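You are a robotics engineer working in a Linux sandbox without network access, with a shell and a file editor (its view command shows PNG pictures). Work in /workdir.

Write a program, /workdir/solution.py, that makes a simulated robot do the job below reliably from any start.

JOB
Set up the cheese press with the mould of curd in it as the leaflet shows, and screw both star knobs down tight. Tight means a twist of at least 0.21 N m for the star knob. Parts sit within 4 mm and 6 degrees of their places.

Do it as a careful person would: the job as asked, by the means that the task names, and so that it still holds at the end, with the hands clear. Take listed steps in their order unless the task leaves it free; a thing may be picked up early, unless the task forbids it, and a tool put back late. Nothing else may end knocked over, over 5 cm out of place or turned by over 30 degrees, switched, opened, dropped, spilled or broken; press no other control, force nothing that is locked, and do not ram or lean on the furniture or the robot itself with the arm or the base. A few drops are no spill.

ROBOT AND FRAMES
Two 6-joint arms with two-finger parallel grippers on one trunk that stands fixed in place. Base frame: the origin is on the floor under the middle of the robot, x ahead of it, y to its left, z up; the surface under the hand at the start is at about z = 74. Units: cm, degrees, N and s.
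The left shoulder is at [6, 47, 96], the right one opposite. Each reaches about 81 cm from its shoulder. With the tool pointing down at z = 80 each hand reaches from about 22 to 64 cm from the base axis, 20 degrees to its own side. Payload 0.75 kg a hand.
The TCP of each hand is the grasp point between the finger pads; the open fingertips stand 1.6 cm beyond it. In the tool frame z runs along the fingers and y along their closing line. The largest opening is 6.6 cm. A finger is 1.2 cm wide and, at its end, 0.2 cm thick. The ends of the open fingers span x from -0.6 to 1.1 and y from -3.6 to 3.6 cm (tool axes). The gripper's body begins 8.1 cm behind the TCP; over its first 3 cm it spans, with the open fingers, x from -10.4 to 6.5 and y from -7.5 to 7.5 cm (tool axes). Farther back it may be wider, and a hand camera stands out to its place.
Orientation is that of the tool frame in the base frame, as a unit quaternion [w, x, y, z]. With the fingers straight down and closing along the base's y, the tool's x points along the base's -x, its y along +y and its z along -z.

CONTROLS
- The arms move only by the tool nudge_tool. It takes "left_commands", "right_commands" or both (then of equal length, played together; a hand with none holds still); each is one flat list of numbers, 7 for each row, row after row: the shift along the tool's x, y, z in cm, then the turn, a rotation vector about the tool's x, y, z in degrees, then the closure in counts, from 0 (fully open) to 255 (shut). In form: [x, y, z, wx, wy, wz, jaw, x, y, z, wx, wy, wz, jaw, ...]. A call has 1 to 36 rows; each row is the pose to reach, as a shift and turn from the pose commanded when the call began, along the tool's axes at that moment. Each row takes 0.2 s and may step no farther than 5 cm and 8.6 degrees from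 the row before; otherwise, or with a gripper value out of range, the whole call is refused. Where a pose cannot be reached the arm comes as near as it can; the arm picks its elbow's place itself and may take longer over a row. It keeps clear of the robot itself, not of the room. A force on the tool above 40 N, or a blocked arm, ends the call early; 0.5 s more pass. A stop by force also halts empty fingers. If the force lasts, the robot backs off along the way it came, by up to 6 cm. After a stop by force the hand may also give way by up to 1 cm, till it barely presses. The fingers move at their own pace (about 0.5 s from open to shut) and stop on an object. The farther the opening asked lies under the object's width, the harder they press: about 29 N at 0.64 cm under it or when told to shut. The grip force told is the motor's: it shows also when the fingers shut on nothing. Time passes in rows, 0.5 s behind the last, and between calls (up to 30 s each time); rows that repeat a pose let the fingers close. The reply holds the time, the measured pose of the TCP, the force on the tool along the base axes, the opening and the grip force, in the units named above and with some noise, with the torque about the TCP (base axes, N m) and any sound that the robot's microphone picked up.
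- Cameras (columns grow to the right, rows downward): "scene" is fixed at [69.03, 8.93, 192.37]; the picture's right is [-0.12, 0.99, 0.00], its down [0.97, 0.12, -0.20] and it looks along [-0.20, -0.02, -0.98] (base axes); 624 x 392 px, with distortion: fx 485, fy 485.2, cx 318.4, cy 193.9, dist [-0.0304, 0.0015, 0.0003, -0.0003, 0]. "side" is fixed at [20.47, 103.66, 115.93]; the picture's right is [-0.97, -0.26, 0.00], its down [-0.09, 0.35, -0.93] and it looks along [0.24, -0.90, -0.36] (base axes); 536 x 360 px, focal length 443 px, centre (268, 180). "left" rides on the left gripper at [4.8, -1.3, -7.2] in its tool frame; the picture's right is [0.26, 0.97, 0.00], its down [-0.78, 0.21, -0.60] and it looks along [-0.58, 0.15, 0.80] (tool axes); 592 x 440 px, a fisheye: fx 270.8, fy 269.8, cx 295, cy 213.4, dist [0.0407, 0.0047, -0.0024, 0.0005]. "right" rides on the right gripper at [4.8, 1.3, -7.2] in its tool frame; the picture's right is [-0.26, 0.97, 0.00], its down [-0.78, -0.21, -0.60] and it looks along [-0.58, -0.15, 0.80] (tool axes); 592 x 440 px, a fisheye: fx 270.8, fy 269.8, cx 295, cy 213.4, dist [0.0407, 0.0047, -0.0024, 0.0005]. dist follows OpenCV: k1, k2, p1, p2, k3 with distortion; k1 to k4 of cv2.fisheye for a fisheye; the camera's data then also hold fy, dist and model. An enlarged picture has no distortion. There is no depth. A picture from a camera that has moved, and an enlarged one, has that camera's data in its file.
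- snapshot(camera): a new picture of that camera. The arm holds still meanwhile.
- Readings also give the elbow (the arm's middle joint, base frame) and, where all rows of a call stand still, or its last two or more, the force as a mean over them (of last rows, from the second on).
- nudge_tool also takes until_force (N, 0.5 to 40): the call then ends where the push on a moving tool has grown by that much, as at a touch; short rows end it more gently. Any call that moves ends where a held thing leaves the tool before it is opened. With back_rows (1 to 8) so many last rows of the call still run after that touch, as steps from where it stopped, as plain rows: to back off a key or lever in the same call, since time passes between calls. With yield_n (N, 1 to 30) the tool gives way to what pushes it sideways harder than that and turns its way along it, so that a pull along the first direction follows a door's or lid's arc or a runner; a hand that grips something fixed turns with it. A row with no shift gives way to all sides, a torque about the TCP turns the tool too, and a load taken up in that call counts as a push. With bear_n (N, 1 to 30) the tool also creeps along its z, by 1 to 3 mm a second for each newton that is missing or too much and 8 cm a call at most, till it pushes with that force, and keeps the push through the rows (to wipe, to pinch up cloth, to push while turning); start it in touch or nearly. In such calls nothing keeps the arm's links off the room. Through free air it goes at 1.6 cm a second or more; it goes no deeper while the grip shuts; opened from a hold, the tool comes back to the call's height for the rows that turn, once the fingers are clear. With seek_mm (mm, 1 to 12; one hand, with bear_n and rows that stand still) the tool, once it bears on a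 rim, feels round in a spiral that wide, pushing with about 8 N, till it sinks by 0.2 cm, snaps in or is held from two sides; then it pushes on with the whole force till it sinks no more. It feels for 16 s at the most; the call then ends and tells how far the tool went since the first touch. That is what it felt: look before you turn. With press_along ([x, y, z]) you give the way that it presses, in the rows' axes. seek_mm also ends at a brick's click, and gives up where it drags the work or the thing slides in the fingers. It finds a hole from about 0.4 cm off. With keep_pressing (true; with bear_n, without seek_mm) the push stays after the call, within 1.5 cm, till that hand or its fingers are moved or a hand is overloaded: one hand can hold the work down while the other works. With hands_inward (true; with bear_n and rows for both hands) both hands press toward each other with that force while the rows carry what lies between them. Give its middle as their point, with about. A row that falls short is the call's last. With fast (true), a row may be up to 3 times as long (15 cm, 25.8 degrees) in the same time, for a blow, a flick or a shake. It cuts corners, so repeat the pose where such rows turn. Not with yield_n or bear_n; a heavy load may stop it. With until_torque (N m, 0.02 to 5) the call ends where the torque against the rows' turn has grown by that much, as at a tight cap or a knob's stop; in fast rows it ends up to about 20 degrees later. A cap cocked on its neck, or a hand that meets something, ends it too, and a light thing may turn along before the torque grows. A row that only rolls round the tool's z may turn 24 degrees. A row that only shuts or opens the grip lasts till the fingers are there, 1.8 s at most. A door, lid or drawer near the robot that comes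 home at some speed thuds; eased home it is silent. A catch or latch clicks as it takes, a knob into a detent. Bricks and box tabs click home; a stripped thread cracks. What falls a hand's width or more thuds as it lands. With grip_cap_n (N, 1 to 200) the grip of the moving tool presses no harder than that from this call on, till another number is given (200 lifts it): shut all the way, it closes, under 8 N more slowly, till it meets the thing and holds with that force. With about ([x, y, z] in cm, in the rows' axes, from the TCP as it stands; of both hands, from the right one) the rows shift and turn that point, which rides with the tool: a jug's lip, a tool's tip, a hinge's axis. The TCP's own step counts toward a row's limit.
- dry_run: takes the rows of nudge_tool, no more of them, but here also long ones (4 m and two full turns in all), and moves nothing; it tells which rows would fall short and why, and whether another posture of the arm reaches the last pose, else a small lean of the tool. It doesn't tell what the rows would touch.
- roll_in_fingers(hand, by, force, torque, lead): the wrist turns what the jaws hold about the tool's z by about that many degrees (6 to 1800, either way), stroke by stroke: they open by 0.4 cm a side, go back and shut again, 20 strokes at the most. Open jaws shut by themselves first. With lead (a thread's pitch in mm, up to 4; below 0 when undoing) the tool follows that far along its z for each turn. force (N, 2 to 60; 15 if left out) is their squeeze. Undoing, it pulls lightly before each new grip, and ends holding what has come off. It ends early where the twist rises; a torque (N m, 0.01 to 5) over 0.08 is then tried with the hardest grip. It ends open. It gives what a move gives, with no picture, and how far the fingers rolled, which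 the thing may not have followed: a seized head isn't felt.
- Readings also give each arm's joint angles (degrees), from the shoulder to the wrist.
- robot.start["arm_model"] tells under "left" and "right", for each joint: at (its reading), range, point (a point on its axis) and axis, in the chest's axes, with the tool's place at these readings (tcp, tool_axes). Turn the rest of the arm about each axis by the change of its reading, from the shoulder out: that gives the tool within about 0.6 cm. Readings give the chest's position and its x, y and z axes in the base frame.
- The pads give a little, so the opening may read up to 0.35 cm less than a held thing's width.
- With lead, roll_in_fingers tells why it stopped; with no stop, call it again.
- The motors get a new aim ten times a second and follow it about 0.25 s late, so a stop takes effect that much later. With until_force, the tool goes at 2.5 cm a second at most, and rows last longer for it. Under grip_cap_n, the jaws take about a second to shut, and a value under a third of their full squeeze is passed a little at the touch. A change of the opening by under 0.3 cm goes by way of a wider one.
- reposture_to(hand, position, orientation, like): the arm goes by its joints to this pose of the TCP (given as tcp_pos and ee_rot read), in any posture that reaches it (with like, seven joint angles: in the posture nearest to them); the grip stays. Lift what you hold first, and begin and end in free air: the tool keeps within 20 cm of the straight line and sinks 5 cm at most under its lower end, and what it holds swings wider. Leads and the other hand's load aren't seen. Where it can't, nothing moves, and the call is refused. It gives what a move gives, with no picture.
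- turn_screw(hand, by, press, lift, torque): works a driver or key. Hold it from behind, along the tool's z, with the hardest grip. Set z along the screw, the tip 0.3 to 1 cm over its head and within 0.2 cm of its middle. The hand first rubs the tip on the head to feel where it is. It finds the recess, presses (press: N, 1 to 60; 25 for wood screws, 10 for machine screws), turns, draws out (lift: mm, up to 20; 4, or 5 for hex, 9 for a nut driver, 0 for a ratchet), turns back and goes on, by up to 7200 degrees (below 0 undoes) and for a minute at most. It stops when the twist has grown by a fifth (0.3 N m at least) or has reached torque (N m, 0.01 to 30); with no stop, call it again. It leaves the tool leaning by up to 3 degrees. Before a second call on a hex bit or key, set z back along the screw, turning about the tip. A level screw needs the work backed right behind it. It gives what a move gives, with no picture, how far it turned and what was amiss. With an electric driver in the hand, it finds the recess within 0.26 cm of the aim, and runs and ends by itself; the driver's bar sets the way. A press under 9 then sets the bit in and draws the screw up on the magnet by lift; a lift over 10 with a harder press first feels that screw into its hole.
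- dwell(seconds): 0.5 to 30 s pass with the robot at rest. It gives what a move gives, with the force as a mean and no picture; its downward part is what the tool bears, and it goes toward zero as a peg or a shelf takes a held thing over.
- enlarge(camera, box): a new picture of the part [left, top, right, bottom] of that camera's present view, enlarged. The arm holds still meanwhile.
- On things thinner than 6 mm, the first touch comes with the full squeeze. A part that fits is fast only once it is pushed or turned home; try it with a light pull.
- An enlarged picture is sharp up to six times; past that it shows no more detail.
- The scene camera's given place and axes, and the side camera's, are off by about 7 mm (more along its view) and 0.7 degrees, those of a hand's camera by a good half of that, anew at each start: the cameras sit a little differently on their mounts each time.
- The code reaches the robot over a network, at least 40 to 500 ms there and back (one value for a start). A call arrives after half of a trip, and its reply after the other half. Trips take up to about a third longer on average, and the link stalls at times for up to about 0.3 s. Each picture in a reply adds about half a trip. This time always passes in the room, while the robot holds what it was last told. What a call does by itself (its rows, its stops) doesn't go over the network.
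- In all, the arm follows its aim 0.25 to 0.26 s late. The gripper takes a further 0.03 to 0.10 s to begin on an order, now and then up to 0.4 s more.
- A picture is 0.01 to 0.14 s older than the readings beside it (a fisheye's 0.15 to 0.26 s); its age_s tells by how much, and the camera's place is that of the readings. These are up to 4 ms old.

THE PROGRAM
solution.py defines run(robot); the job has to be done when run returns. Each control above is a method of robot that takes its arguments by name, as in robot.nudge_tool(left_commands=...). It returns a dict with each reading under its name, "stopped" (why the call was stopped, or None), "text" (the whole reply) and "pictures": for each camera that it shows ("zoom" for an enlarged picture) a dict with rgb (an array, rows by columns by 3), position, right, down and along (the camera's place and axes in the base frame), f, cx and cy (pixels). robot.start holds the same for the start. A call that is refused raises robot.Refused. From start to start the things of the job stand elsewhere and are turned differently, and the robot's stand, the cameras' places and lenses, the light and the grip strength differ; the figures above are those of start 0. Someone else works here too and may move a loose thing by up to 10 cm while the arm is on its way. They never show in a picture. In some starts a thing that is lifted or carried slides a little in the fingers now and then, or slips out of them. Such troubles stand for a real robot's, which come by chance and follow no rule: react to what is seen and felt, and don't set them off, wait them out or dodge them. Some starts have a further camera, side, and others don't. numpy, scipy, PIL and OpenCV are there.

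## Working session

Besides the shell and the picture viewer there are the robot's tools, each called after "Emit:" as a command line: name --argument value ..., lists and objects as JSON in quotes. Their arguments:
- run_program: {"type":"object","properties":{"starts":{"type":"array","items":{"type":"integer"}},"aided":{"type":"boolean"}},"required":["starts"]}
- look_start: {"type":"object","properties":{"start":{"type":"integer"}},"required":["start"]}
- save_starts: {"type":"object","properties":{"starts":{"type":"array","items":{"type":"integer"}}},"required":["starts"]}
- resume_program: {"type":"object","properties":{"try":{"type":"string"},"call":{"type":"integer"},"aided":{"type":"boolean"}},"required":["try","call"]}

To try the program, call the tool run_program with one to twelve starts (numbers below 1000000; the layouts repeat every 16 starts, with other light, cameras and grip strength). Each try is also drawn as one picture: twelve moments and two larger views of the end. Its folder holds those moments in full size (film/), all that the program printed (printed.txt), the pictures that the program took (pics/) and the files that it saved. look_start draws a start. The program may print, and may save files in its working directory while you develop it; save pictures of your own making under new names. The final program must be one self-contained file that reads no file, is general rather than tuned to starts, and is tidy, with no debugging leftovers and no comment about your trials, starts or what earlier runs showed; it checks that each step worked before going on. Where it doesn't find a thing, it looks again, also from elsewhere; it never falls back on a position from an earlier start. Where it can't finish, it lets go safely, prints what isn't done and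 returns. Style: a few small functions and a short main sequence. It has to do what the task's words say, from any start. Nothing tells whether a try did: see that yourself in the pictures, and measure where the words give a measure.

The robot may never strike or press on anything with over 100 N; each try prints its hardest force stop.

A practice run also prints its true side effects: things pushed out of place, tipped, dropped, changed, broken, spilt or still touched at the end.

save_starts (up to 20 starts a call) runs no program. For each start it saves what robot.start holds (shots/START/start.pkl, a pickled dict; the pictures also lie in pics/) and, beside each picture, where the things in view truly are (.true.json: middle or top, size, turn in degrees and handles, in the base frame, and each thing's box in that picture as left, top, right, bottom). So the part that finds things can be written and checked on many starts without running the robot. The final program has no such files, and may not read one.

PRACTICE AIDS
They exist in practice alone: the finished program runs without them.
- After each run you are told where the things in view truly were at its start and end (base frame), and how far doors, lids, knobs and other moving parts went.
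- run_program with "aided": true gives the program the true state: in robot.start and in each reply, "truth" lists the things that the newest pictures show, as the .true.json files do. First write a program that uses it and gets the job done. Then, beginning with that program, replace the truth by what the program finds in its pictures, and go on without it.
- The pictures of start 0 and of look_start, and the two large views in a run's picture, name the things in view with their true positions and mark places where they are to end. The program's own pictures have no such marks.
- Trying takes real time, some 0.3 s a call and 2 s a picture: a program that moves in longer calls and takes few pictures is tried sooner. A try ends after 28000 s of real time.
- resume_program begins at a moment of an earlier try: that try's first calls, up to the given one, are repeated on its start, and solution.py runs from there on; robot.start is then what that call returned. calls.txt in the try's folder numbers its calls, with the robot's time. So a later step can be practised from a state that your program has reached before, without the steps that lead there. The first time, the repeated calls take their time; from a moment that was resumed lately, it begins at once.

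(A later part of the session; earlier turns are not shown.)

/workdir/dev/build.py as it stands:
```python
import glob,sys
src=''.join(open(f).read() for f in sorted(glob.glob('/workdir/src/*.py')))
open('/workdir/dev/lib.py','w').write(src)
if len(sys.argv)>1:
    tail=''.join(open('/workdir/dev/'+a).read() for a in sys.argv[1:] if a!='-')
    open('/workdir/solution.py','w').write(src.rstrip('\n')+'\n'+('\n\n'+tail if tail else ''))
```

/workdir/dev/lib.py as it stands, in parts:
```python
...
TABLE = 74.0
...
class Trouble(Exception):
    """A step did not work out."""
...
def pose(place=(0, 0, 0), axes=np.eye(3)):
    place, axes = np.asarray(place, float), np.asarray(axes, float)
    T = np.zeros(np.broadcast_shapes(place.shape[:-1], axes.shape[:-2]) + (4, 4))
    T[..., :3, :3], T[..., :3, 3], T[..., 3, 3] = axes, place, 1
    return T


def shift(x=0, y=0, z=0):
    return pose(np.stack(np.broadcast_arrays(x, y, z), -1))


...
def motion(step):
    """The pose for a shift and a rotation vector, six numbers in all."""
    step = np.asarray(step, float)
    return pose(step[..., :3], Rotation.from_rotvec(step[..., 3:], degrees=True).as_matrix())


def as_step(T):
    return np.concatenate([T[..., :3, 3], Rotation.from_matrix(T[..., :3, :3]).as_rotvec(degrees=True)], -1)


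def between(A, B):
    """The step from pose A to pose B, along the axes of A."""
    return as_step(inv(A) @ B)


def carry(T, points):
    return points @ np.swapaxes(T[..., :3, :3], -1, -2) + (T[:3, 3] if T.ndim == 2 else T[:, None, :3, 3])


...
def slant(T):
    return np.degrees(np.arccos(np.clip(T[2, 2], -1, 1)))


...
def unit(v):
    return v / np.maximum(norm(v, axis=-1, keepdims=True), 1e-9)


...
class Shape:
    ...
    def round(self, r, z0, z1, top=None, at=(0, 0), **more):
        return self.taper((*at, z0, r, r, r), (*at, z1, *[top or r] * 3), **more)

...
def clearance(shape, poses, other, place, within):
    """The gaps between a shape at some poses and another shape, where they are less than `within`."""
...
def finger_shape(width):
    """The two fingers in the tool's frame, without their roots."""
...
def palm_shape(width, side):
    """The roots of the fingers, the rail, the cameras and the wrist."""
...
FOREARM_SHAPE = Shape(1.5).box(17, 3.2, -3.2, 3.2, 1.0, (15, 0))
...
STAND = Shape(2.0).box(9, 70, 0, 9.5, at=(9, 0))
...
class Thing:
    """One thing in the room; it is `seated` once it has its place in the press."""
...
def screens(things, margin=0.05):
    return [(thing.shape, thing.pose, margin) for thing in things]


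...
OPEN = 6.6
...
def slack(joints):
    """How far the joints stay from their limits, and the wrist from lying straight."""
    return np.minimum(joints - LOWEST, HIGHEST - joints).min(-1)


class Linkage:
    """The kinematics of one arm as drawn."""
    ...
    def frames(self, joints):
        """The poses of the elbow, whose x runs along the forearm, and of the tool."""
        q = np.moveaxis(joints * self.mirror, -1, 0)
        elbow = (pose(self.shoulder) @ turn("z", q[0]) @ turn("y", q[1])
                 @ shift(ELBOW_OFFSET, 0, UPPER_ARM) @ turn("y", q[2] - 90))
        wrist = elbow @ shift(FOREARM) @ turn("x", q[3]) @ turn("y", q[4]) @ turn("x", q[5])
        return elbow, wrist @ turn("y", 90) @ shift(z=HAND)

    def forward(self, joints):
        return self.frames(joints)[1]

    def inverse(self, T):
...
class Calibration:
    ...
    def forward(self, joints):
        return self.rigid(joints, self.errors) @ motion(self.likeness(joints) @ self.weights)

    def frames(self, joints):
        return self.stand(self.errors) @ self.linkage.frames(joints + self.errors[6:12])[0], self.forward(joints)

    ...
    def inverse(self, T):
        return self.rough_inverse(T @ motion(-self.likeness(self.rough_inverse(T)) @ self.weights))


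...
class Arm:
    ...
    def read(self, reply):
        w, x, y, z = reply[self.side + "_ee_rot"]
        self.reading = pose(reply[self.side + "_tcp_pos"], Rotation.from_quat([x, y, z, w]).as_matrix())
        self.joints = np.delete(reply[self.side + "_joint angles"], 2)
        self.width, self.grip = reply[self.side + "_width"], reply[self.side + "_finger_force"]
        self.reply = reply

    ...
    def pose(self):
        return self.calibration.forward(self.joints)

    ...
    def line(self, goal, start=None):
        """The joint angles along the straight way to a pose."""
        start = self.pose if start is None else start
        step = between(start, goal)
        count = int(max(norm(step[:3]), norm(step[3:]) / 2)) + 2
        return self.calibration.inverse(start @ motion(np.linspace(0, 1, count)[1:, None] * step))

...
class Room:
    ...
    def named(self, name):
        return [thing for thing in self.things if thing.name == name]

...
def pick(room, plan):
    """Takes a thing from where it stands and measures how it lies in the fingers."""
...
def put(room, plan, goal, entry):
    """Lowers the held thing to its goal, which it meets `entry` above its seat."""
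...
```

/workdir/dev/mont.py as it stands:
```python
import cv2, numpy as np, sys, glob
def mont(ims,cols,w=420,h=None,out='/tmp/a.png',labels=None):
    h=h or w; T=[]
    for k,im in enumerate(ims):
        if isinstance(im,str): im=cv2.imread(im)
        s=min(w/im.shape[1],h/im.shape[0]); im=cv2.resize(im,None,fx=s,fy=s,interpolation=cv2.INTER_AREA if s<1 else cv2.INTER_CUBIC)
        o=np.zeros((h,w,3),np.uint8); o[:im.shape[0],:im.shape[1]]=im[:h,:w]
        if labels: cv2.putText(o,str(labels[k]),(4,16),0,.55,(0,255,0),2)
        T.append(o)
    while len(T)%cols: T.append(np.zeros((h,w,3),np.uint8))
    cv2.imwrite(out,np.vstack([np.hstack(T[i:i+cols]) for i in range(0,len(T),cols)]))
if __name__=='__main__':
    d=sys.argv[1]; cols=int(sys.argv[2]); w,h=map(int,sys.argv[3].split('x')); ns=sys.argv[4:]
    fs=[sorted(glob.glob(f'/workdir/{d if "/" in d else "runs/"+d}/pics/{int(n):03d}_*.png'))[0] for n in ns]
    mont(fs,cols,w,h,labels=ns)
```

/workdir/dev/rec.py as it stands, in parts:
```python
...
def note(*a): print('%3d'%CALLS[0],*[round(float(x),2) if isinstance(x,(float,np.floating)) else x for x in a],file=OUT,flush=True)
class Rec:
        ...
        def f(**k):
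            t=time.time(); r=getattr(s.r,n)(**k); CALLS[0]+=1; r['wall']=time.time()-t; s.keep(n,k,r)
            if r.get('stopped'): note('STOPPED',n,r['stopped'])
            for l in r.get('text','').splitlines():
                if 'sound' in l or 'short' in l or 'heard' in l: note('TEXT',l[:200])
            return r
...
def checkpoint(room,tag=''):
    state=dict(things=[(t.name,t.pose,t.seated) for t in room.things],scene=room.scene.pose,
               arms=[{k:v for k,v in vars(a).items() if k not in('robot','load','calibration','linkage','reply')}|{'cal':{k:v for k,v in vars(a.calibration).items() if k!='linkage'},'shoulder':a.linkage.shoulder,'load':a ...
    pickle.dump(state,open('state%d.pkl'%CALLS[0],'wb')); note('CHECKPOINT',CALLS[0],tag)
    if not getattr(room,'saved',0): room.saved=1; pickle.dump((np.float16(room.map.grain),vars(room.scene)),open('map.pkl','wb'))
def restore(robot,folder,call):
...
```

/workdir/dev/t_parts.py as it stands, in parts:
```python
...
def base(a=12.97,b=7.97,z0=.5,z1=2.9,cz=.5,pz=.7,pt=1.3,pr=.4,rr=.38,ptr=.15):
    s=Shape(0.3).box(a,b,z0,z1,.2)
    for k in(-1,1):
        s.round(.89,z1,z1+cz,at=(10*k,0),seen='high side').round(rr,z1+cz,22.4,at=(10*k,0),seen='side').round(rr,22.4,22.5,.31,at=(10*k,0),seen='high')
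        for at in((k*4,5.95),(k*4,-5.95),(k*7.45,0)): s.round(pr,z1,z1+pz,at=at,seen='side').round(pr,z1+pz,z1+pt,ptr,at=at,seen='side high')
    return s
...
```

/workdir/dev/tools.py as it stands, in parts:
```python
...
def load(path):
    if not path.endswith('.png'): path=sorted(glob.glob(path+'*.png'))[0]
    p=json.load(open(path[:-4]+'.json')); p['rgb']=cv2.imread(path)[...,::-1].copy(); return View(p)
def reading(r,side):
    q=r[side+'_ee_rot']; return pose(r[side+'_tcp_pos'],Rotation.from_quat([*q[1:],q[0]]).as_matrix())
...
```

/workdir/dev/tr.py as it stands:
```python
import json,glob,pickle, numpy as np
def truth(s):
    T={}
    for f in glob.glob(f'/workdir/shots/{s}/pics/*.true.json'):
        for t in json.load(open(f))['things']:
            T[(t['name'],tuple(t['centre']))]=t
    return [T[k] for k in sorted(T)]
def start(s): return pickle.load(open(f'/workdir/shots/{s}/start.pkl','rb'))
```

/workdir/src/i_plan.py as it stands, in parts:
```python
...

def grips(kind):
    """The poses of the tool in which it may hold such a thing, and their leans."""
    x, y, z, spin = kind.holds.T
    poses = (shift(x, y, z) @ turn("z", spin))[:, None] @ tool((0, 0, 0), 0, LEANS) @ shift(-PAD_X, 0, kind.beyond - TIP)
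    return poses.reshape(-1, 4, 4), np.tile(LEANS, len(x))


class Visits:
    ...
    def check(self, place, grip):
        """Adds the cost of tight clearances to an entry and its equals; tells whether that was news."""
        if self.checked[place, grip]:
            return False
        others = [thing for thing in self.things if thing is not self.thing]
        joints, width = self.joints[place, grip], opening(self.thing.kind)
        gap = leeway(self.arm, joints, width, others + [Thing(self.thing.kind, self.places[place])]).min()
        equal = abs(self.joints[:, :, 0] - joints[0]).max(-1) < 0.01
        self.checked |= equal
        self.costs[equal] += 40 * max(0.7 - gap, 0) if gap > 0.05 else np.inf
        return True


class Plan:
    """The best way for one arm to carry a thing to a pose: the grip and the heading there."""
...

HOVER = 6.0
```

View /workdir/runs/011_start0/film.png

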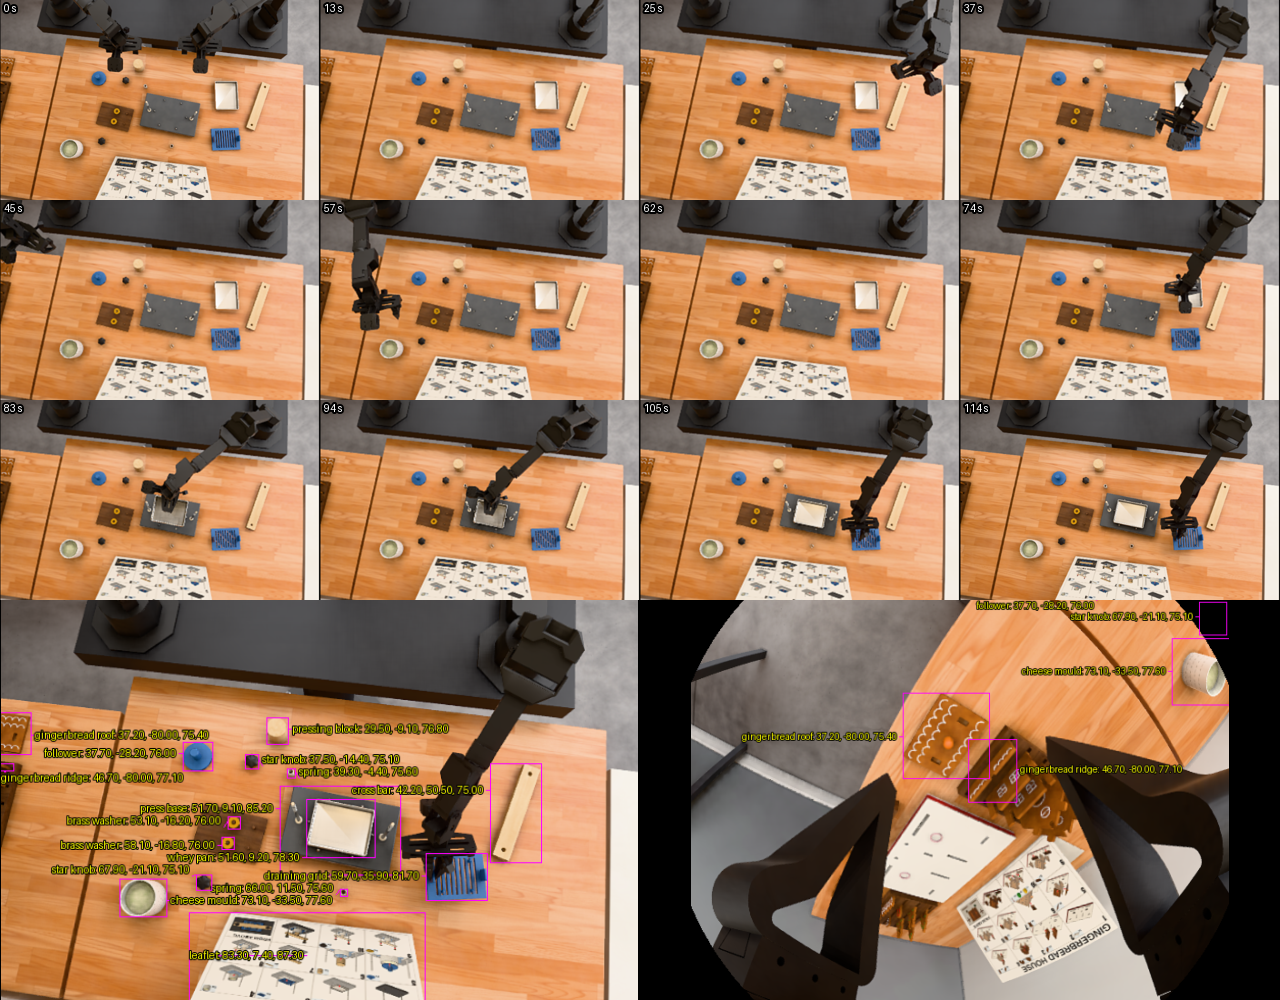

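```bash
cd /workdir; python3 - <<'E'
p='/workdir/src/i_plan.py'; s=open(p).read()
old=s[s.index("EXITS ="):s.index("def grips")]
new='''HOVER = 6.0
EXITS = [(0, 4), (0, 9), (4, 6), (0, 15), (5, 12), (10, 8), (0, 22), (8, 18), (16, 12), (10, 27), (20, 20), (20, 30)]


def opening(kind):
    """How wide the fingers stand before they take such a thing."""
    return round(min(kind.thick + 1.6, OPEN), 1)


def leeway(arm, joints, width, things, load=None):
    """For each posture, the gaps around the fingers, the palm, the forearm and the load."""
    elbows, tools = arm.calibration.frames(joints)
    bodies = [(finger_shape(width), tools), (palm_shape(width, arm.side), tools), (FOREARM_SHAPE, elbows)]
    gaps = []
    for shape, poses in bodies + ([(load[0].shape, tools @ load[1])] if load else []):
        around = [clearance(shape, poses, other, place, 3.0) for other, place, _ in [*screens(things), (STAND, shift(z=TABLE), 0)]]
        gaps.append(np.min(around + [carry(poses, shape.probes)[..., 2].min(1) - TABLE], 0))
    return np.array(gaps).T


def dense(a, b):
    return np.linspace(a, b, int(abs(b - a).max() / 1.5) + 2)[1:]


def exits(arm, joints):
    """Straight paths that lead up and away from a posture; the first one stays there."""
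    T, paths = arm.calibration.forward(joints), [joints[None]]
    backs = [unit((arm.linkage.shoulder - T[:3, 3]) * [1, 1, 0])] + [-unit(T[:3, 2] * [1, 1, 0])] * int(slant(T) < 170)
    for offset in sorted({tuple(back * a + [0, 0, b]) for back in backs for a, b in EXITS}):
        path = np.r_[[joints], arm.line(pose(offset) @ T, T)]
        if slack(path).min() > min(0, slack(joints)) - 0.1:
            paths.append(path)
    return paths


def route(arm, goal, width, things, load=None):
    """A clear path of joint angles to a posture: straight out, across, and straight in."""
    ends = np.array([arm.joints, goal])
    places, given = arm.calibration.forward(ends)[:, :3, 3], leeway(arm, ends, width, things, load)
    outs, ins = exits(arm, ends[0]), exits(arm, ends[1])

    @lru_cache(maxsize=None)
    def spare(i, j):
        path = outs[i] if j is None else ins[j] if i is None else dense(outs[i][-1], ins[j][-1])
        tools = arm.calibration.forward(path[::-2])
        if load and (tools @ load[1])[:, 2, 2].min() < 0.9:
            return -np.inf
        growth = 0.03 if None in (i, j) else 0.25
        away = norm(tools[:, None, :3, 3] - places, axis=-1)[..., None]
        need = np.minimum((0.7 * np.minimum(given, 2) - 0.1 + growth * away).min(1), 2.5)
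        return (leeway(arm, path[::-2], width, things, load) - need).min()

    length = lambda i, j: norm(np.diff([ends[0], outs[i][-1], ins[j][-1], ends[1]], axis=0) * [2, 2, 1.5, 0.5, 1, 0.3], axis=1).sum()
    ways = sorted(itertools.product(range(len(outs)), range(len(ins))), key=lambda way: length(*way))
    for allowed in (0, -0.4, -0.8):
        for i, j in ways:
            if spare(i, None) > allowed and spare(None, j) > allowed and spare(i, j) > allowed:
                return np.r_[outs[i], dense(outs[i][-1], ins[j][-1]), ins[j][::-1]]
    raise Trouble("no clear way was found")


'''
s=s.replace(old,new).replace("\n\nHOVER = 6.0\n\n","\n\n")
s=s.replace('''        gap = leeway(self.arm, joints, width, others + [Thing(self.thing.kind, self.places[place])]).min()''','''        gaps = leeway(self.arm, joints, width, others + [Thing(self.thing.kind, self.places[place])]).min(0)''')
s=s.replace('''+= 40 * max(0.7 - gap, 0) if gap > 0.05 else np.inf''','''+= np.maximum([0.5, 1.3, 2.5] - gaps, 0) @ [40, 30, 15] if all(gaps > [0.05, 0.35, 1]) else np.inf''')
open(p,'w').write(s)
E
tail -5 src/i_plan.py; cat > dev/x_a.py <<'E'
SEATS=[('whey pan',3.0,1.3),('draining grid',3.3,2.1),('mould',4.0,3.5),('follower',9.1,2.1),('pressing block',9.8,3.3),('cross bar',15.4,7.1)]
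def main(robot):
    room=restore(robot,'011_start0',59)
    for n,z,entry in SEATS[1:]:
        t=room.named(n)[0]; goal=room.base.pose@shift(0,0,z)
        p=min((Plan(a,t,goal,entry+2.5,room.things) for a in room.arms),key=lambda p:p.cost)
        note('PLAN',n,p.arm.side,p.lean,p.cost,as_step(p.grip)[:3])
        rel=inv(room.base.pose)@p.goal
        pick(room,p); checkpoint(room,'picked'); put(room,p,lambda:room.base.pose@rel,entry); note('RESULT',between(room.base.pose@rel,t.pose)); checkpoint(room,'put')
E
python3 dev/build.py rec.py x_a.py; python3 dev/t_plan.py 0 1; sed -n 55,62p runs/011_start0/calls.txt | cut -c1-150
```

```text
            if not start.check(0, grip) and not end.check(place, grip):
                self.cost, self.grip, self.goal, self.lean = costs[place, grip], poses[grip], goals[place], leans[grip]
                return


0 3s pan:l0/2 grid:l-45/44 moul:r40/35 foll:r60/32 bloc:l-10/5 bar:l-10/8 spri:l-10/7 spri:l45/76 wash:!!l->5,r0>- wash:r-30/15 knob:l-40/27 knob:r35/18
1 2s pan:l-5/5 grid:l-35/58 moul:r0/1 foll:r-15/9 bloc:r-10/6 bar:!!l0>-55,r->0 spri:r0/1 spri:r-25/16 wash:r0/1 wash:r-25/13 knob:r0/1 knob:r30/16
55 92.7 s snapshot
56 94.0 s nudge_tool
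57 95.4 s nudge_tool
58 96.3 s nudge_tool
59 96.5 s snapshot
60 98.8 s nudge_tool
61 104.9 s nudge_tool
62 105.8 s nudge_tool
```

Emit:
resume_program --try "011_start0" --call 59 --aided true

```text
start 0: the program ran to its end; ended at 325 s after 166 calls; force stops 0; side effects: none; picture: runs/012_start0/film.png
truly, at the start (base frame, cm): press base middle [51.7, 9.1, 85.2], turned -95.0 degrees; whey pan middle [39.0, 34.9, 75.2], turned 7.0 degrees; draining grid middle [59.7, 36.3, 76.1], turned -81.0 degrees; cheese mould middle [73.1, -33.5, 77.6], turned -21.0 degrees; follower middle [37.7, -28.2, 76.0], turned -100.0 degrees; pressing block middle [29.5, -9.1, 76.8], turned -40.0 degrees; cross bar middle [42.2, 50.5, 75.0], turned -16.0 degrees; spring middle [39.3, -4.4, 75.6], turned -119.0 degrees; brass washer middle [58.1, -16.8, 76.0], turned -97.0 degrees; spring middle [66.0, 11.5, 75.6], turned -151.0 degrees; brass washer middle [53.1, -16.2, 76.0], turned -97.0 degrees; star knob middle [67.9, -21.1, 75.1], turned 33.0 degrees; star knob middle [37.5, -14.4, 75.1], turned 32.0 degrees; peg board middle [55.6, -17.0, 75.2], turned 173.0 degrees
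truly, at the end (base frame, cm): press base middle [51.7, 9.1, 85.2], turned -95.0 degrees; whey pan middle [51.8, 9.0, 78.3], turned -95.0 degrees; draining grid middle [51.8, 9.0, 79.6], turned -95.0 degrees; cheese mould middle [51.7, 9.1, 81.9], turned 35.0 degrees; follower middle [51.7, 9.1, 85.3], turned -14.0 degrees; pressing block middle [51.7, 9.0, 86.9], turned -1.0 degrees; cross bar middle [51.8, 9.0, 90.8], turned 85.0 degrees; spring middle [39.3, -4.4, 75.6], turned -119.0 degrees; brass washer middle [58.1, -16.8, 76.0], turned -97.0 degrees; spring middle [66.0, 11.5, 75.6], turned -151.0 degrees; brass washer middle [53.1, -16.2, 76.0], turned -97.0 degrees; star knob middle [67.9, -21.1, 75.1], turned 33.0 degrees; star knob middle [37.5, -14.4, 75.1], turned 32.0 degrees; gingerbread roof middle [37.2, -80.0, 75.4], turned -90.0 degrees; gingerbread ridge middle [46.7, -80.0, 77.1], turned -90.0 degrees; leaflet middle [83.3, 7.4, 87.3], turned -90.0 degrees
```

```bash
cd /workdir; grep -v -e 'calib miss' -e 'fit base' runs/012_start0/log.txt | sed 's/  */ /g; s/ sd \[.*//' | cut -c1-120
```

```text
 59 PLAN draining grid left -45 42.1 [-5.88 0.67 3.28]
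 60 jaw 2.1 -> 2.14 0.0
 63 fit draining grid match 0.55 n 300 moved [-0.03 0.02 0.07 0. 0. 0.26]
 64 moved [-0.04 -0.02 -0.24 0.08 0.07 -0.22] F [-2.9, 0.4, 1.6]
 64 settled [-0.04 -0.02 -0.24 0.08 0.07 -0.22]
 65 moved [ 0.11 -0.13 0.13 -0.07 0.03 0.16] F [-4.8, 0.5, 2.1]
 66 settled [-0. -0.07 0.1 0.18 0.09 -0.07]
 67 jaw 0 -> 0.51 29.1
 68 moved [-0.07 0.1 0.02 0.19 0.22 0.21] F [3.8, -1.4, -4.4]
 70 fit draining grid match 0.63 n 323 moved [-0.07 0.07 -0.08 -0.84 0.1 -0.91]
 70 CHECKPOINT 70 picked
 73 fit draining grid match 0.65 n 320 moved [ 0.02 0.02 0.04 0.16 -0.15 -0.2 ]
 74 moved [-0.22 0.2 -0.13 0.58 0.21 -0.14] F [1.6, -1.5, 1.5]
 75 settled [-0. -0.04 0.15 -0.24 -0.05 0.15]
 77 fit draining grid match 0.67 n 323 moved [ 0.04 0.02 0. 0.09 0.02 -0.15]
 77 settled [ 0.04 0. 0.23 -0.3 -0.07 -0.02]
 78 moved [ 0.02 0.21 -0.72 0.21 0.62 -0.03] F [-1.5, 2.0, 5.2]
 80 fit draining grid match 0.69 n 309 moved [ 0. 0. 0.06 0.22 -0.79 0.05]
 81 jaw 2.1 -> 2.04 0.0
 82 moved [ 0.08 0.03 -0.05 0.19 -0.15 0.16] F [1.4, -2.0, -3.1]
 84 fit draining grid match 0.54 n 246 moved [-0.02 -0.38 0.03 0.53 0.86 0.01]
 84 RESULT [-0.17 -0.41 0.32 0.63 0.77 0.11]
 84 CHECKPOINT 84 put
 84 PLAN mould right 45 41.97 [-0.32 3.95 7.36]
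 87 jaw 1.9 -> 1.9 0.1
 90 fit mould match 0.57 n 165 moved [ 0. 0.04 -0.03 0. 0. 0. ]
 91 moved [ 0.18 0.11 0.45 0.32 -0.56 0.02] F [2.9, 1.2, 1.3]
 92 settled [-0.01 -0.09 0.14 0.07 -0.11 -0.05]
 93 moved [ 0.14 -0.06 0.25 0.16 -0.56 -0.01] F [0.1, -0.7, 1.4]
 97 settled [ 0.01 -0.01 -0.01 -0.09 -0.1 0.04]
 98 jaw 0 -> 0.46 29.1
 99 moved [ 0.25 -0.13 0.83 -0.44 -0.77 0.08] F [-1.5, -0.3, -5.9]
101 fit mould match 0.65 n 150 moved [ 0.05 -0.01 0.27 -0.68 0.03 1.06]
101 CHECKPOINT 101 picked
104 fit mould match 0.62 n 149 moved [ 0.03 -0.01 -0.02 -0.08 -0.84 0.27]
105 moved [ 0.01 0.14 0.2 -0.09 -0.27 0.55] F [2.8, 2.5, 0.2]
110 settled [-0.11 -0.03 -0.13 -0.2 0.26 -0.01]
112 fit mould match 0.62 n 148 moved [ 0. -0. 0. 0.02 -0.02 -0.06]
114 settled [ 0. -0.03 -0.19 0.05 0.25 -0.03]
115 moved [-0.26 -0.18 -0.67 -0.27 0.66 -0.08] F [-2.0, -2.4, 5.9]
117 fit mould match 0.6 n 116 moved [ 0.03 -0.02 -0. 0.22 0.27 -0.25]
118 jaw 1.9 -> 1.93 0.0
119 moved [ 0.07 -0.26 -0.67 -0.48 0.17 -0.4 ] F [-1.6, -0.5, -3.0]
121 fit mould match 0.61 n 165 moved [ 0.11 0.15 -0.05 0.76 0.18 0.2 ]
121 RESULT [ 0.23 0.03 0.24 -0. -0.2 0.44]
121 CHECKPOINT 121 put
121 PLAN follower right 60 32.59 [-0.26 0.45 3.7 ]
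122 jaw 3.8 -> 3.85 0.1
125 fit follower match 0.74 n 92 moved [ 0.03 -0.03 -0.03 0. 0. 0. ]
126 moved [ 0.16 0.13 -0.18 0.29 -0. 0. ] F [-3.0, -3.5, 2.7]
127 settled [ 0.08 0.09 -0.14 0.34 -0.51 -0.34]
128 moved [-0.04 0.08 -0.04 -0.2 -0.17 -0.01] F [-2.3, -3.7, 3.3]
128 settled [-0.04 0.08 -0.04 -0.2 -0.17 -0.01]
129 jaw 0 -> 2.02 28.7
130 moved [ 0.02 -0.09 0.04 -0.2 -0.32 -0.09] F [3.6, 3.7, -3.6]
132 fit follower match 0.65 n 149 moved [-0.1 0.01 0.04 -0.34 -0.05 -0.31]
132 CHECKPOINT 132 picked
135 fit follower match 0.63 n 149 moved [ 0.01 0.01 0.02 0.78 -0.71 0.36]
136 moved [ 0.02 0.1 0.12 0.31 -0.13 0.28] F [0.9, 2.0, 1.4]
139 settled [-0.01 0. 0.04 0.26 0.12 0.37]
141 fit follower match 0.68 n 149 moved [0. 0. 0.01 0.44 0.04 0.23]
141 settled [-0.01 -0.01 0.07 0.38 0.16 0.92]
142 moved [-0.17 -0.09 -0.62 -0.06 0.66 -0.03] F [-0.7, 0.9, 4.5]
144 fit follower match 0.77 n 28 moved [-0.09 -0.04 0.14 0.05 0.61 -0.04]
145 jaw 3.8 -> 3.83 0.1
146 moved [-0.02 -0.13 -0.26 -0.23 0.06 -0.3 ] F [-1.2, -1.1, -2.7]
148 fit follower match 0.78 n 99 moved [-0.01 0.22 -0.05 -0.53 -0.71 0.37]
148 RESULT [ 0.12 -0.12 0.14 -0.74 -0.45 0.4 ]
148 CHECKPOINT 148 put
148 PLAN pressing block left -10 5.71 [-0.32 0.32 4.73]
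150 jaw 6.4 -> 6.44 0.1
155 fit pressing block match 0.74 n 82 moved [-0.06 -0.05 -0.1 0. 0. 0. ]
156 moved [ 0.02 0.21 -0.35 0.49 0.25 0.16] F [0.1, -2.9, 2.0]
157 settled [ 0.13 -0.07 0.19 0.05 0.03 -0.01]
158 moved [ 0.07 -0.06 0.05 -0.28 0.06 0.07] F [-2.4, 9.2, 1.8]
158 settled [ 0.07 -0.06 0.05 -0.28 0.06 0.07]
159 jaw 0 -> 4.7 28.9
160 moved [ 0.24 -0.16 0.09 -0.29 -0.47 0.25] F [-0.5, 1.1, -3.9]
163 fit pressing block match 0.83 n 82 moved [-0.05 0.01 0.02 0.02 -0.41 -0.53]
163 CHECKPOINT 163 picked
167 fit pressing block match 0.76 n 82 moved [ 0.01 -0.01 0.02 0.22 0.07 -0.88]
168 moved [-0.03 0.08 -0.27 0.39 0.08 0.04] F [9.7, -9.1, 1.2]
173 settled [ 0.12 0.05 -0.15 0.03 0.13 0.26]
176 fit pressing block match 0.78 n 82 moved [ 0.01 -0. -0.03 -0.1 0.05 0.5 ]
181 settled [ 0.19 -0.06 0.2 -0.26 -0.45 0.01]
182 moved [-0.02 0.07 -0.56 0.01 0.34 -0.09] F [-1.5, 0.1, 5.1]
185 fit pressing block match 0.72 n 69 moved [-0. -0. 0.05 -0.37 -0.72 0.63]
186 jaw 6.4 -> 6.37 0.1
187 moved [ 0.13 -0.06 0.17 -0.17 -0.36 0.17] F [-8.7, 7.2, -2.9]
190 fit pressing block match 0.8 n 81 moved [ 0.02 0.02 0.03 0.22 -0.18 -0.46]
190 RESULT [-0.02 -0.1 0.22 0.11 0.18 -1.05]
190 CHECKPOINT 190 put
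190 PLAN cross bar left -15 10.19 [-6.57 0. 2.08]
191 jaw 5.6 -> 5.59 0.2
194 fit cross bar match 0.9 n 124 moved [ 0.06 0.01 0.15 0. 0. -0.02]
195 moved [-0.32 0.02 -0.11 -0.02 0.27 -0.11] F [1.4, 0.3, 1.8]
197 settled [-0.07 -0.01 0.17 -0.07 0.17 -0.01]
198 moved [-0.05 -0.01 -0.08 -0.02 0.16 0.21] F [0.5, -1.4, 1.2]
198 settled [-0.05 -0.01 -0.08 -0.02 0.16 0.21]
199 jaw 0 -> 3.95 29.0
200 moved [-0.07 0.05 0.04 0.11 -0.23 -0.08] F [-1.1, 0.3, -4.2]
202 fit cross bar match 0.78 n 108 moved [ 0.01 -0.07 0.06 -0.07 -0.03 0.15]
202 CHECKPOINT 202 picked
205 fit cross bar match 0.73 n 109 moved [-0.06 0. -0.01 -0.08 0.31 -0.2 ]
206 moved [ 0.03 -0.11 0.33 -0.3 -0.35 -0.13] F [12.3, -5.8, 1.8]
211 settled [-0.06 0.11 0.13 -0.12 -0.18 0.24]
213 fit cross bar match 0.7 n 109 moved [-0. 0. 0. 0.01 -0.09 0.01]
218 settled [ 0.1 -0.02 0.47 -0.51 -0.92 0.17]
219 moved [-0.15 0.06 -0.87 0.52 0.59 0. ] F [-0.8, 2.2, 12.3]
221 fit cross bar match 0.83 n 100 moved [ 0.05 -0. -0.01 0.28 -0.21 -0.01]
222 jaw 5.6 -> 5.64 0.2
223 moved [ 0.15 -0.15 -0.2 -0.17 0.02 0.22] F [-10.5, 6.1, -4.5]
225 fit cross bar match 0.87 n 132 moved [ 0.01 0.04 0.27 -0.08 -0.02 0.08]
225 RESULT [ 0.14 0.17 0.75 0.67 -0.33 0.14]
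225 CHECKPOINT 225 put
225 cpu 19.33
```

View /workdir/runs/012_start0/film.png

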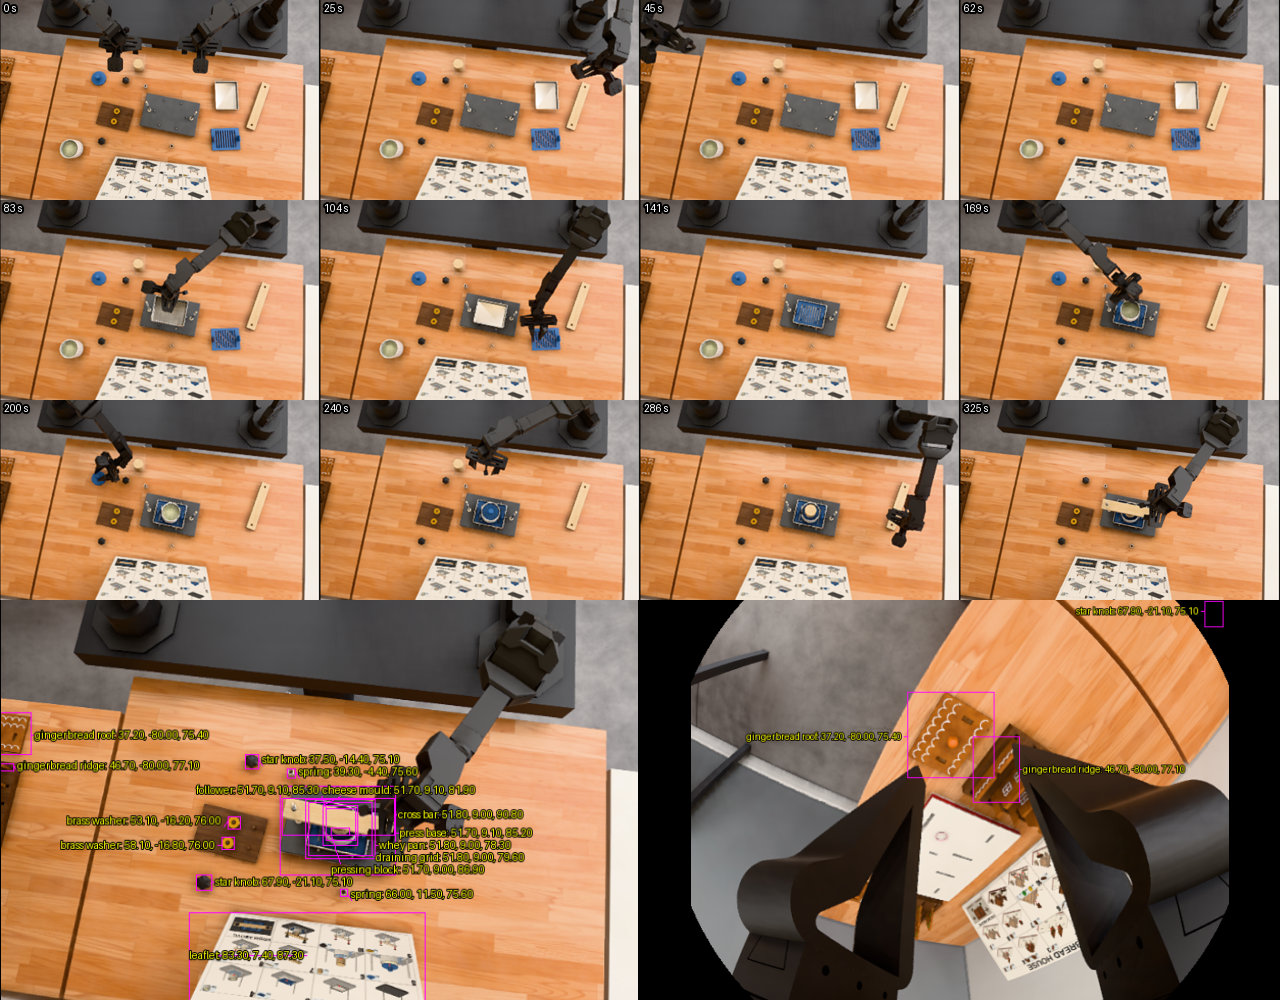

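```bash
cd /workdir; cat > dev/an_joint.py <<'E'
from tools import *
def trace(folder,side,a,b):
    LOG,_=pickle.load(open(f'/workdir/runs/{folder}/log.pkl','rb'))
    return LOG
if __name__=='__main__':
    folder,side,off,a,b=sys.argv[1],sys.argv[2],*map(int,sys.argv[3:6])
    LOG,_=pickle.load(open(f'/workdir/runs/{folder}/log.pkl','rb'))
    L=Linkage([6,47 if side=='left' else -47,96])
    # rebuild the command backwards from the checkpoint
    cp=sorted((int(f.split('state')[-1][:-4]),f) for f in glob.glob(f'/workdir/runs/{folder}/state*.pkl')); n,f=[c for c in cp if c[0]<=a][-1]
    cmd=pickle.load(open(f,'rb'))['arms'][side=='right']['command']; prev=None
    for i,(name,k,r) in enumerate(LOG):
        c=i+off
        if c<=n or c>b or side+'_commands' not in k: continue
        rows=np.reshape(k[side+'_commands'],(-1,7)); cmd=cmd@motion(rows[-1,:6]); q=np.delete(r[side+'_joint angles'],2); qc=L.inverse(cmd)
        if c>=a and prev is not None: print(c,len(rows),'dcmd',np.round(qc-prev[0],2),'dq',np.round(q-prev[1],1),'lead',np.round(qc-q,2),'q',q if c==a else '')
        prev=qc,q
E
python3 dev/an_joint.py 012_start0 left 59 166 182 | sed 's/  */ /g';  python3 dev/an_joint.py 012_start0 left 59 204 219 | sed 's/  */ /g'; python3 - <<'E'
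import pickle,numpy as np
np.set_printoptions(precision=2,suppress=True)
for c in (163,202,225): print(pickle.load(open(f'/workdir/runs/012_start0/state{c}.pkl','rb'))['arms'][0]['trim'])
LOG,_=pickle.load(open('/workdir/runs/012_start0/log.pkl','rb'))
print(LOG[-3][2]['text']); print([ (t['name'],t['foot_top_z']) for t in LOG[-1][2]['truth']])
E
```

```text
168 4 dcmd [-0.1 -3.12 5.19 -0.05 -3.99 -0.47] dq [-0.2 -0.5 4.4 0.2 -3.9 -0.6] lead [-0.08 -2.92 -0.19 -0.15 -0.12 -0.02] q 
169 2 dcmd [ 0.04 0. 0.41 -0.33 -0.27 0.41] dq [ 0. -0.1 0.6 -0.5 -0.4 0.4] lead [-0.04 -2.82 -0.38 0.03 0.01 -0.01] q 
170 2 dcmd [ 0.34 -0. 0.16 0.35 -0.13 -0.26] dq [ 0.3 0. 0.1 0.1 -0.1 0. ] lead [-0. -2.82 -0.32 0.28 -0.02 -0.27] q 
171 2 dcmd [-0.32 0. 0.02 0.05 0.02 -0.12] dq [-0.1 -0.1 0.4 0. -0.3 -0.2] lead [-0.23 -2.72 -0.7 0.33 0.3 -0.19] q 
172 2 dcmd [-0.08 -0. -0.4 0.07 0.29 -0.03] dq [ 0. 0. 0. 0.1 0.1 -0.1] lead [-0.3 -2.72 -1.09 0.3 0.49 -0.12] q 
173 2 dcmd [-0.08 -0. -0.11 0.03 0.04 0.04] dq [ 0. 0. -0.5 0. 0.5 -0.1] lead [-0.39 -2.72 -0.7 0.33 0.03 0.02] q 
174 2 dcmd [ 0. -0. 0. -0. -0. 0.] dq [-0.1 -0.1 -0.1 0. 0. 0. ] lead [-0.29 -2.62 -0.6 0.33 0.03 0.02] q 
177 2 dcmd [-0.05 2.62 -0.39 0.03 -0.01 0.63] dq [ 0. 0.6 -0.7 0.2 0.1 0.6] lead [-0.34 -0.6 -0.29 0.16 -0.08 0.05] q 
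178 2 dcmd [-0.05 0. 0.13 -0.43 0.75 -0. ] dq [-0.1 0. 0.4 -0.3 0.3 0.1] lead [-0.29 -0.6 -0.56 0.03 0.37 -0.05] q 
179 2 dcmd [ 0.44 -0. -0.18 0.35 -0.51 -0.07] dq [ 0. 0.2 -0.3 0.2 -0.5 -0.1] lead [ 0.15 -0.81 -0.44 0.17 0.36 -0.02] q 
180 2 dcmd [ 0.06 -0. -0.29 -0.29 0.69 -0.01] dq [0.1 0.1 0. 0. 0.7 0. ] lead [ 0.11 -0.91 -0.73 -0.11 0.35 -0.03] q 
181 2 dcmd [-0.04 -2.3 -0.05 -0.06 -0.28 -0.01] dq [ 0. -0.1 0. 0. 0.1 0. ] lead [ 0.07 -3.11 -0.78 -0.17 -0.03 -0.03] q 
182 7 dcmd [-0.04 3.23 6.99 -0.22 -7.7 0.9 ] dq [ 0.1 0.3 6.3 -0.5 -7.3 1. ] lead [-0.07 -0.18 -0.09 0.11 -0.43 -0.13] q 
204 2 dcmd [0. 0. 0. 0. 0. 0.] dq [ 0. 0.1 -0.2 0. 0. 0. ] lead [ 0.02 -0.5 -0.94 -0.03 -0.09 -0.03] q [ 30. 42.1 36.1 11.6 96.8 114.1]
206 3 dcmd [ 0.34 -3.24 5.94 -0.4 -3.98 -0.94] dq [ 0.2 -0.5 5. -0.4 -3.9 -0.8] lead [ 0.16 -3.24 0. -0.04 -0.16 -0.17] q 
207 2 dcmd [ 0.05 -0.13 -1.21 0.35 -0.07 -0.06] dq [ 0. 0. -1.8 0. 0.5 -0.2] lead [ 0.21 -3.36 0.59 0.31 -0.74 -0.03] q 
208 3 dcmd [0.06 3.17 0.25 0.06 1.02 0.34] dq [ 0.1 0.5 1.1 0.2 -0.1 0.2] lead [ 0.17 -0.69 -0.26 0.17 0.39 0.11] q 
209 2 dcmd [-0.06 -3.02 -0.01 -0.34 -0.98 -0.05] dq [ 0. 0. -0.9 -0.2 0.1 0. ] lead [ 0.11 -3.71 0.63 0.03 -0.69 0.05] q 
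210 2 dcmd [-0.06 -0. -0.65 0.34 1.43 -0.04] dq [ 0. -0.3 0. 0.1 0.6 -0.1] lead [ 0.05 -3.41 -0.03 0.27 0.14 0.12] q 
211 2 dcmd [-0.05 2.96 0.33 -0.04 -1.14 0.08] dq [ 0. 0.5 0. 0. -0.4 0. ] lead [ 0.01 -0.95 0.31 0.23 -0.6 0.2 ] q 
212 2 dcmd [ 0. -0. 0. -0. -0. 0.] dq [0. 0. 0. 0. 0. 0.] lead [ 0.01 -0.95 0.31 0.23 -0.6 0.2 ] q 
214 2 dcmd [-0.57 -0. -1.18 0.11 1.48 -0.06] dq [-0.5 0. -0.1 0.1 0.6 0. ] lead [-0.06 -0.95 -0.77 0.24 0.28 0.14] q 
215 2 dcmd [ 0.47 -0. -0.12 -0.01 0.08 -0.05] dq [ 0.2 0.1 -0.6 0. 0.5 0. ] lead [ 0.2 -1.05 -0.29 0.24 -0.14 0.09] q 
216 2 dcmd [ 0.05 0. 0.62 -0.04 -0.66 -0. ] dq [ 0.1 0. 0. 0. -0.2 0. ] lead [ 0.16 -1.05 0.33 0.19 -0.6 0.09] q 
217 2 dcmd [-0.02 0. 0.11 -0.04 -0. -0.01] dq [ 0. 0. 0.1 0. -0.2 0. ] lead [ 0.14 -1.05 0.34 0.15 -0.4 0.08] q 
218 2 dcmd [-0.03 0. 0.07 -0.03 0.6 -0.02] dq [ 0. -0.1 1.2 0. -0.4 0. ] lead [ 0.11 -0.95 -0.79 0.11 0.6 0.06] q 
219 11 dcmd [ -0.01 -0.74 17.1 0.48 -17.33 -3.84] dq [ -0.1 -1.5 16. 0.5 -15.9 -3.7] lead [ 0.2 -0.19 0.31 0.1 -0.83 -0.08] q 
[[ 0.07 -0.26 -0.67  0.07  0.27  0.13]
 [ 0.08 -0.02 -0.13 -0.06 -0.05  0.13]]
[[-0.03 -0.28 -0.04  0.   -0.01 -0.01]
 [-0.16 -0.16 -0.05  0.09 -0.02  0.04]]
[[ 0.02 -0.22 -0.4   0.03  0.09  0.14]
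 [ 0.01 -0.58 -0.06  0.2  -0.35  0.09]]
time: 323.8
left_tcp_pos: [52.15, 15.62, 101.21]
left_ee_rot: [-0.078, -0.651, 0.751, -0.078]
left_contact_force: [-10.5, 6.1, -4.5]
left_moment: [-0.05, -0.09, 0.01]
left_width: 5.64
left_finger_force: 0.1
left_joint angles: [30.1, 41.7, 0.0, 36.3, 11.5, 96.3, 113.8]
left_elbow: [27.06, 34.69, 114.59]
right_tcp_pos: [29.46, -69.72, 107.98]
right_ee_rot: [0.0, 0.379, 0.925, -0.003]
right_contact_force: [0.4, 0.6, 0.5]
right_moment: [0.0, 0.04, 0.01]
right_width: 3.83
right_finger_force: 0.1
right_joint angles: [-43.9, -6.2, 0.0, 93.4, -0.3, 92.8, 0.6]
right_elbow: [7.88, -48.9, 126.59]
left joints allow a turn about the tool's z of: [290.0, -60.0]
chest position: [-0.0, 0.02, 96.0]
chest axes: [[1.0, 0.0, 0.0], [0.0, 1.0, 0.0], [0.0, 0.0, 1.0]]
[('press base', [74.0, 96.5]), ('whey pan', [77.1, 79.5]), ('draining grid', [77.5, 81.7]), ('cheese mould', [78.3, 85.5]), ('follower', [83.3, 87.3]), ('pressing block', [84.1, 89.7]), ('cross bar', [89.7, 91.8]), ('spring', [74.0, 77.2]), ('brass washer', [75.8, 76.3]), ('spring', [74.0, 77.2]), ('brass washer', [75.8, 76.3]), ('star knob', [74.0, 76.3]), ('star knob', [74.0, 76.3]), ('gingerbread roof', [74.0, 76.7]), ('gingerbread ridge', [74.6, 79.6]), ('leaflet', [74.0, 100.5])]
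```

```bash
cd /workdir; python3 - <<'E'
import sys; sys.path.insert(0,'dev')
from tools import *
LOG,_=pickle.load(open('/workdir/runs/012_start0/log.pkl','rb'))
L=Linkage([6,47.02,96]); D=[]
for i,(n,k,r) in enumerate(LOG):
    if 'left_commands' in k:
        q=np.delete(r['left_joint angles'],2); T=reading(r,'left'); qi=L.inverse(T); D.append(qi-q)
        if 204<=i+59<=219: print(i+59,r['time'],q,np.round(qi-q,2),r['left_tcp_pos'],r['left_contact_force'])
print(np.mean(D,0),np.std(D,0))
E
```

```text
204 303.2 [ 30.   42.1  36.1  11.6  96.8 114.1] [ 0.05  0.02 -0.05 -0.09  0.1   0.16] [52.12, 15.77, 100.87] [-9.2, 5.3, -4.0]
206 305.0 [ 30.2  41.6  41.1  11.2  92.9 113.3] [ 0.07 -0.   -0.05 -0.07  0.1   0.06] [52.1, 15.66, 98.75] [12.3, -5.8, 1.8]
207 305.9 [ 30.2  41.6  39.3  11.2  93.4 113.1] [ 0.09 -0.2   0.24 -0.15 -0.16  0.06] [52.37, 15.51, 99.76] [-3.1, 2.6, -5.2]
208 307.1 [ 30.3  42.1  40.4  11.4  93.3 113.3] [ 0.07 -0.12  0.14 -0.08  0.01  0.06] [52.06, 15.5, 98.66] [2.8, -1.7, 1.7]
209 308.0 [ 30.3  42.1  39.5  11.2  93.4 113.3] [ 0.05  0.02 -0.19  0.02  0.23  0.09] [52.28, 15.43, 99.18] [5.4, -2.7, -1.6]
210 309.0 [ 30.3  41.8  39.5  11.3  94.  113.2] [ 0.06  0.03 -0.1  -0.04  0.1   0.03] [52.09, 15.51, 99.4] [6.6, -4.1, -2.0]
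211 310.0 [ 30.3  42.3  39.5  11.3  93.6 113.2] [ 0.01 -0.01 -0.07 -0.04  0.01  0.04] [52.28, 15.46, 98.95] [-2.8, 1.0, -1.3]
212 310.9 [ 30.3  42.3  39.5  11.3  93.6 113.2] [-0.04  0.06 -0.14  0.07  0.06  0.02] [52.29, 15.46, 98.93] [-3.6, 1.1, -0.1]
214 312.5 [ 29.8  42.3  39.4  11.4  94.2 113.2] [-0.    0.03 -0.04  0.03  0.14  0.11] [52.33, 15.94, 98.94] [-8.5, 4.8, -3.9]
215 313.4 [ 30.   42.4  38.8  11.4  94.7 113.2] [ 0.06 -0.29  0.4  -0.03 -0.15  0.02] [52.16, 15.77, 99.23] [-6.8, 5.1, -3.7]
216 314.4 [ 30.1  42.4  38.8  11.4  94.5 113.2] [-0.   -0.2   0.3   0.03 -0.16  0.04] [52.22, 15.67, 99.21] [-3.0, 1.8, -2.4]
217 315.3 [ 30.1  42.4  38.9  11.4  94.3 113.2] [ 0.05 -0.05 -0.   -0.08  0.05  0.09] [52.26, 15.63, 99.17] [2.7, -1.1, 0.5]
218 316.3 [ 30.1  42.3  40.1  11.4  93.9 113.2] [ 0.04 -0.07  0.11 -0.11 -0.01  0.09] [52.1, 15.74, 98.58] [5.9, -4.4, 1.2]
219 319.1 [ 30.   40.8  56.1  11.9  78.  109.5] [ 0.04 -0.07  0.04 -0.01  0.13  0.11] [52.2, 15.65, 91.75] [-0.8, 2.2, 12.3]
[ 0.025 -0.041  0.012  0.042  0.05   0.023] [0.038 0.082 0.145 0.127 0.107 0.119]
```

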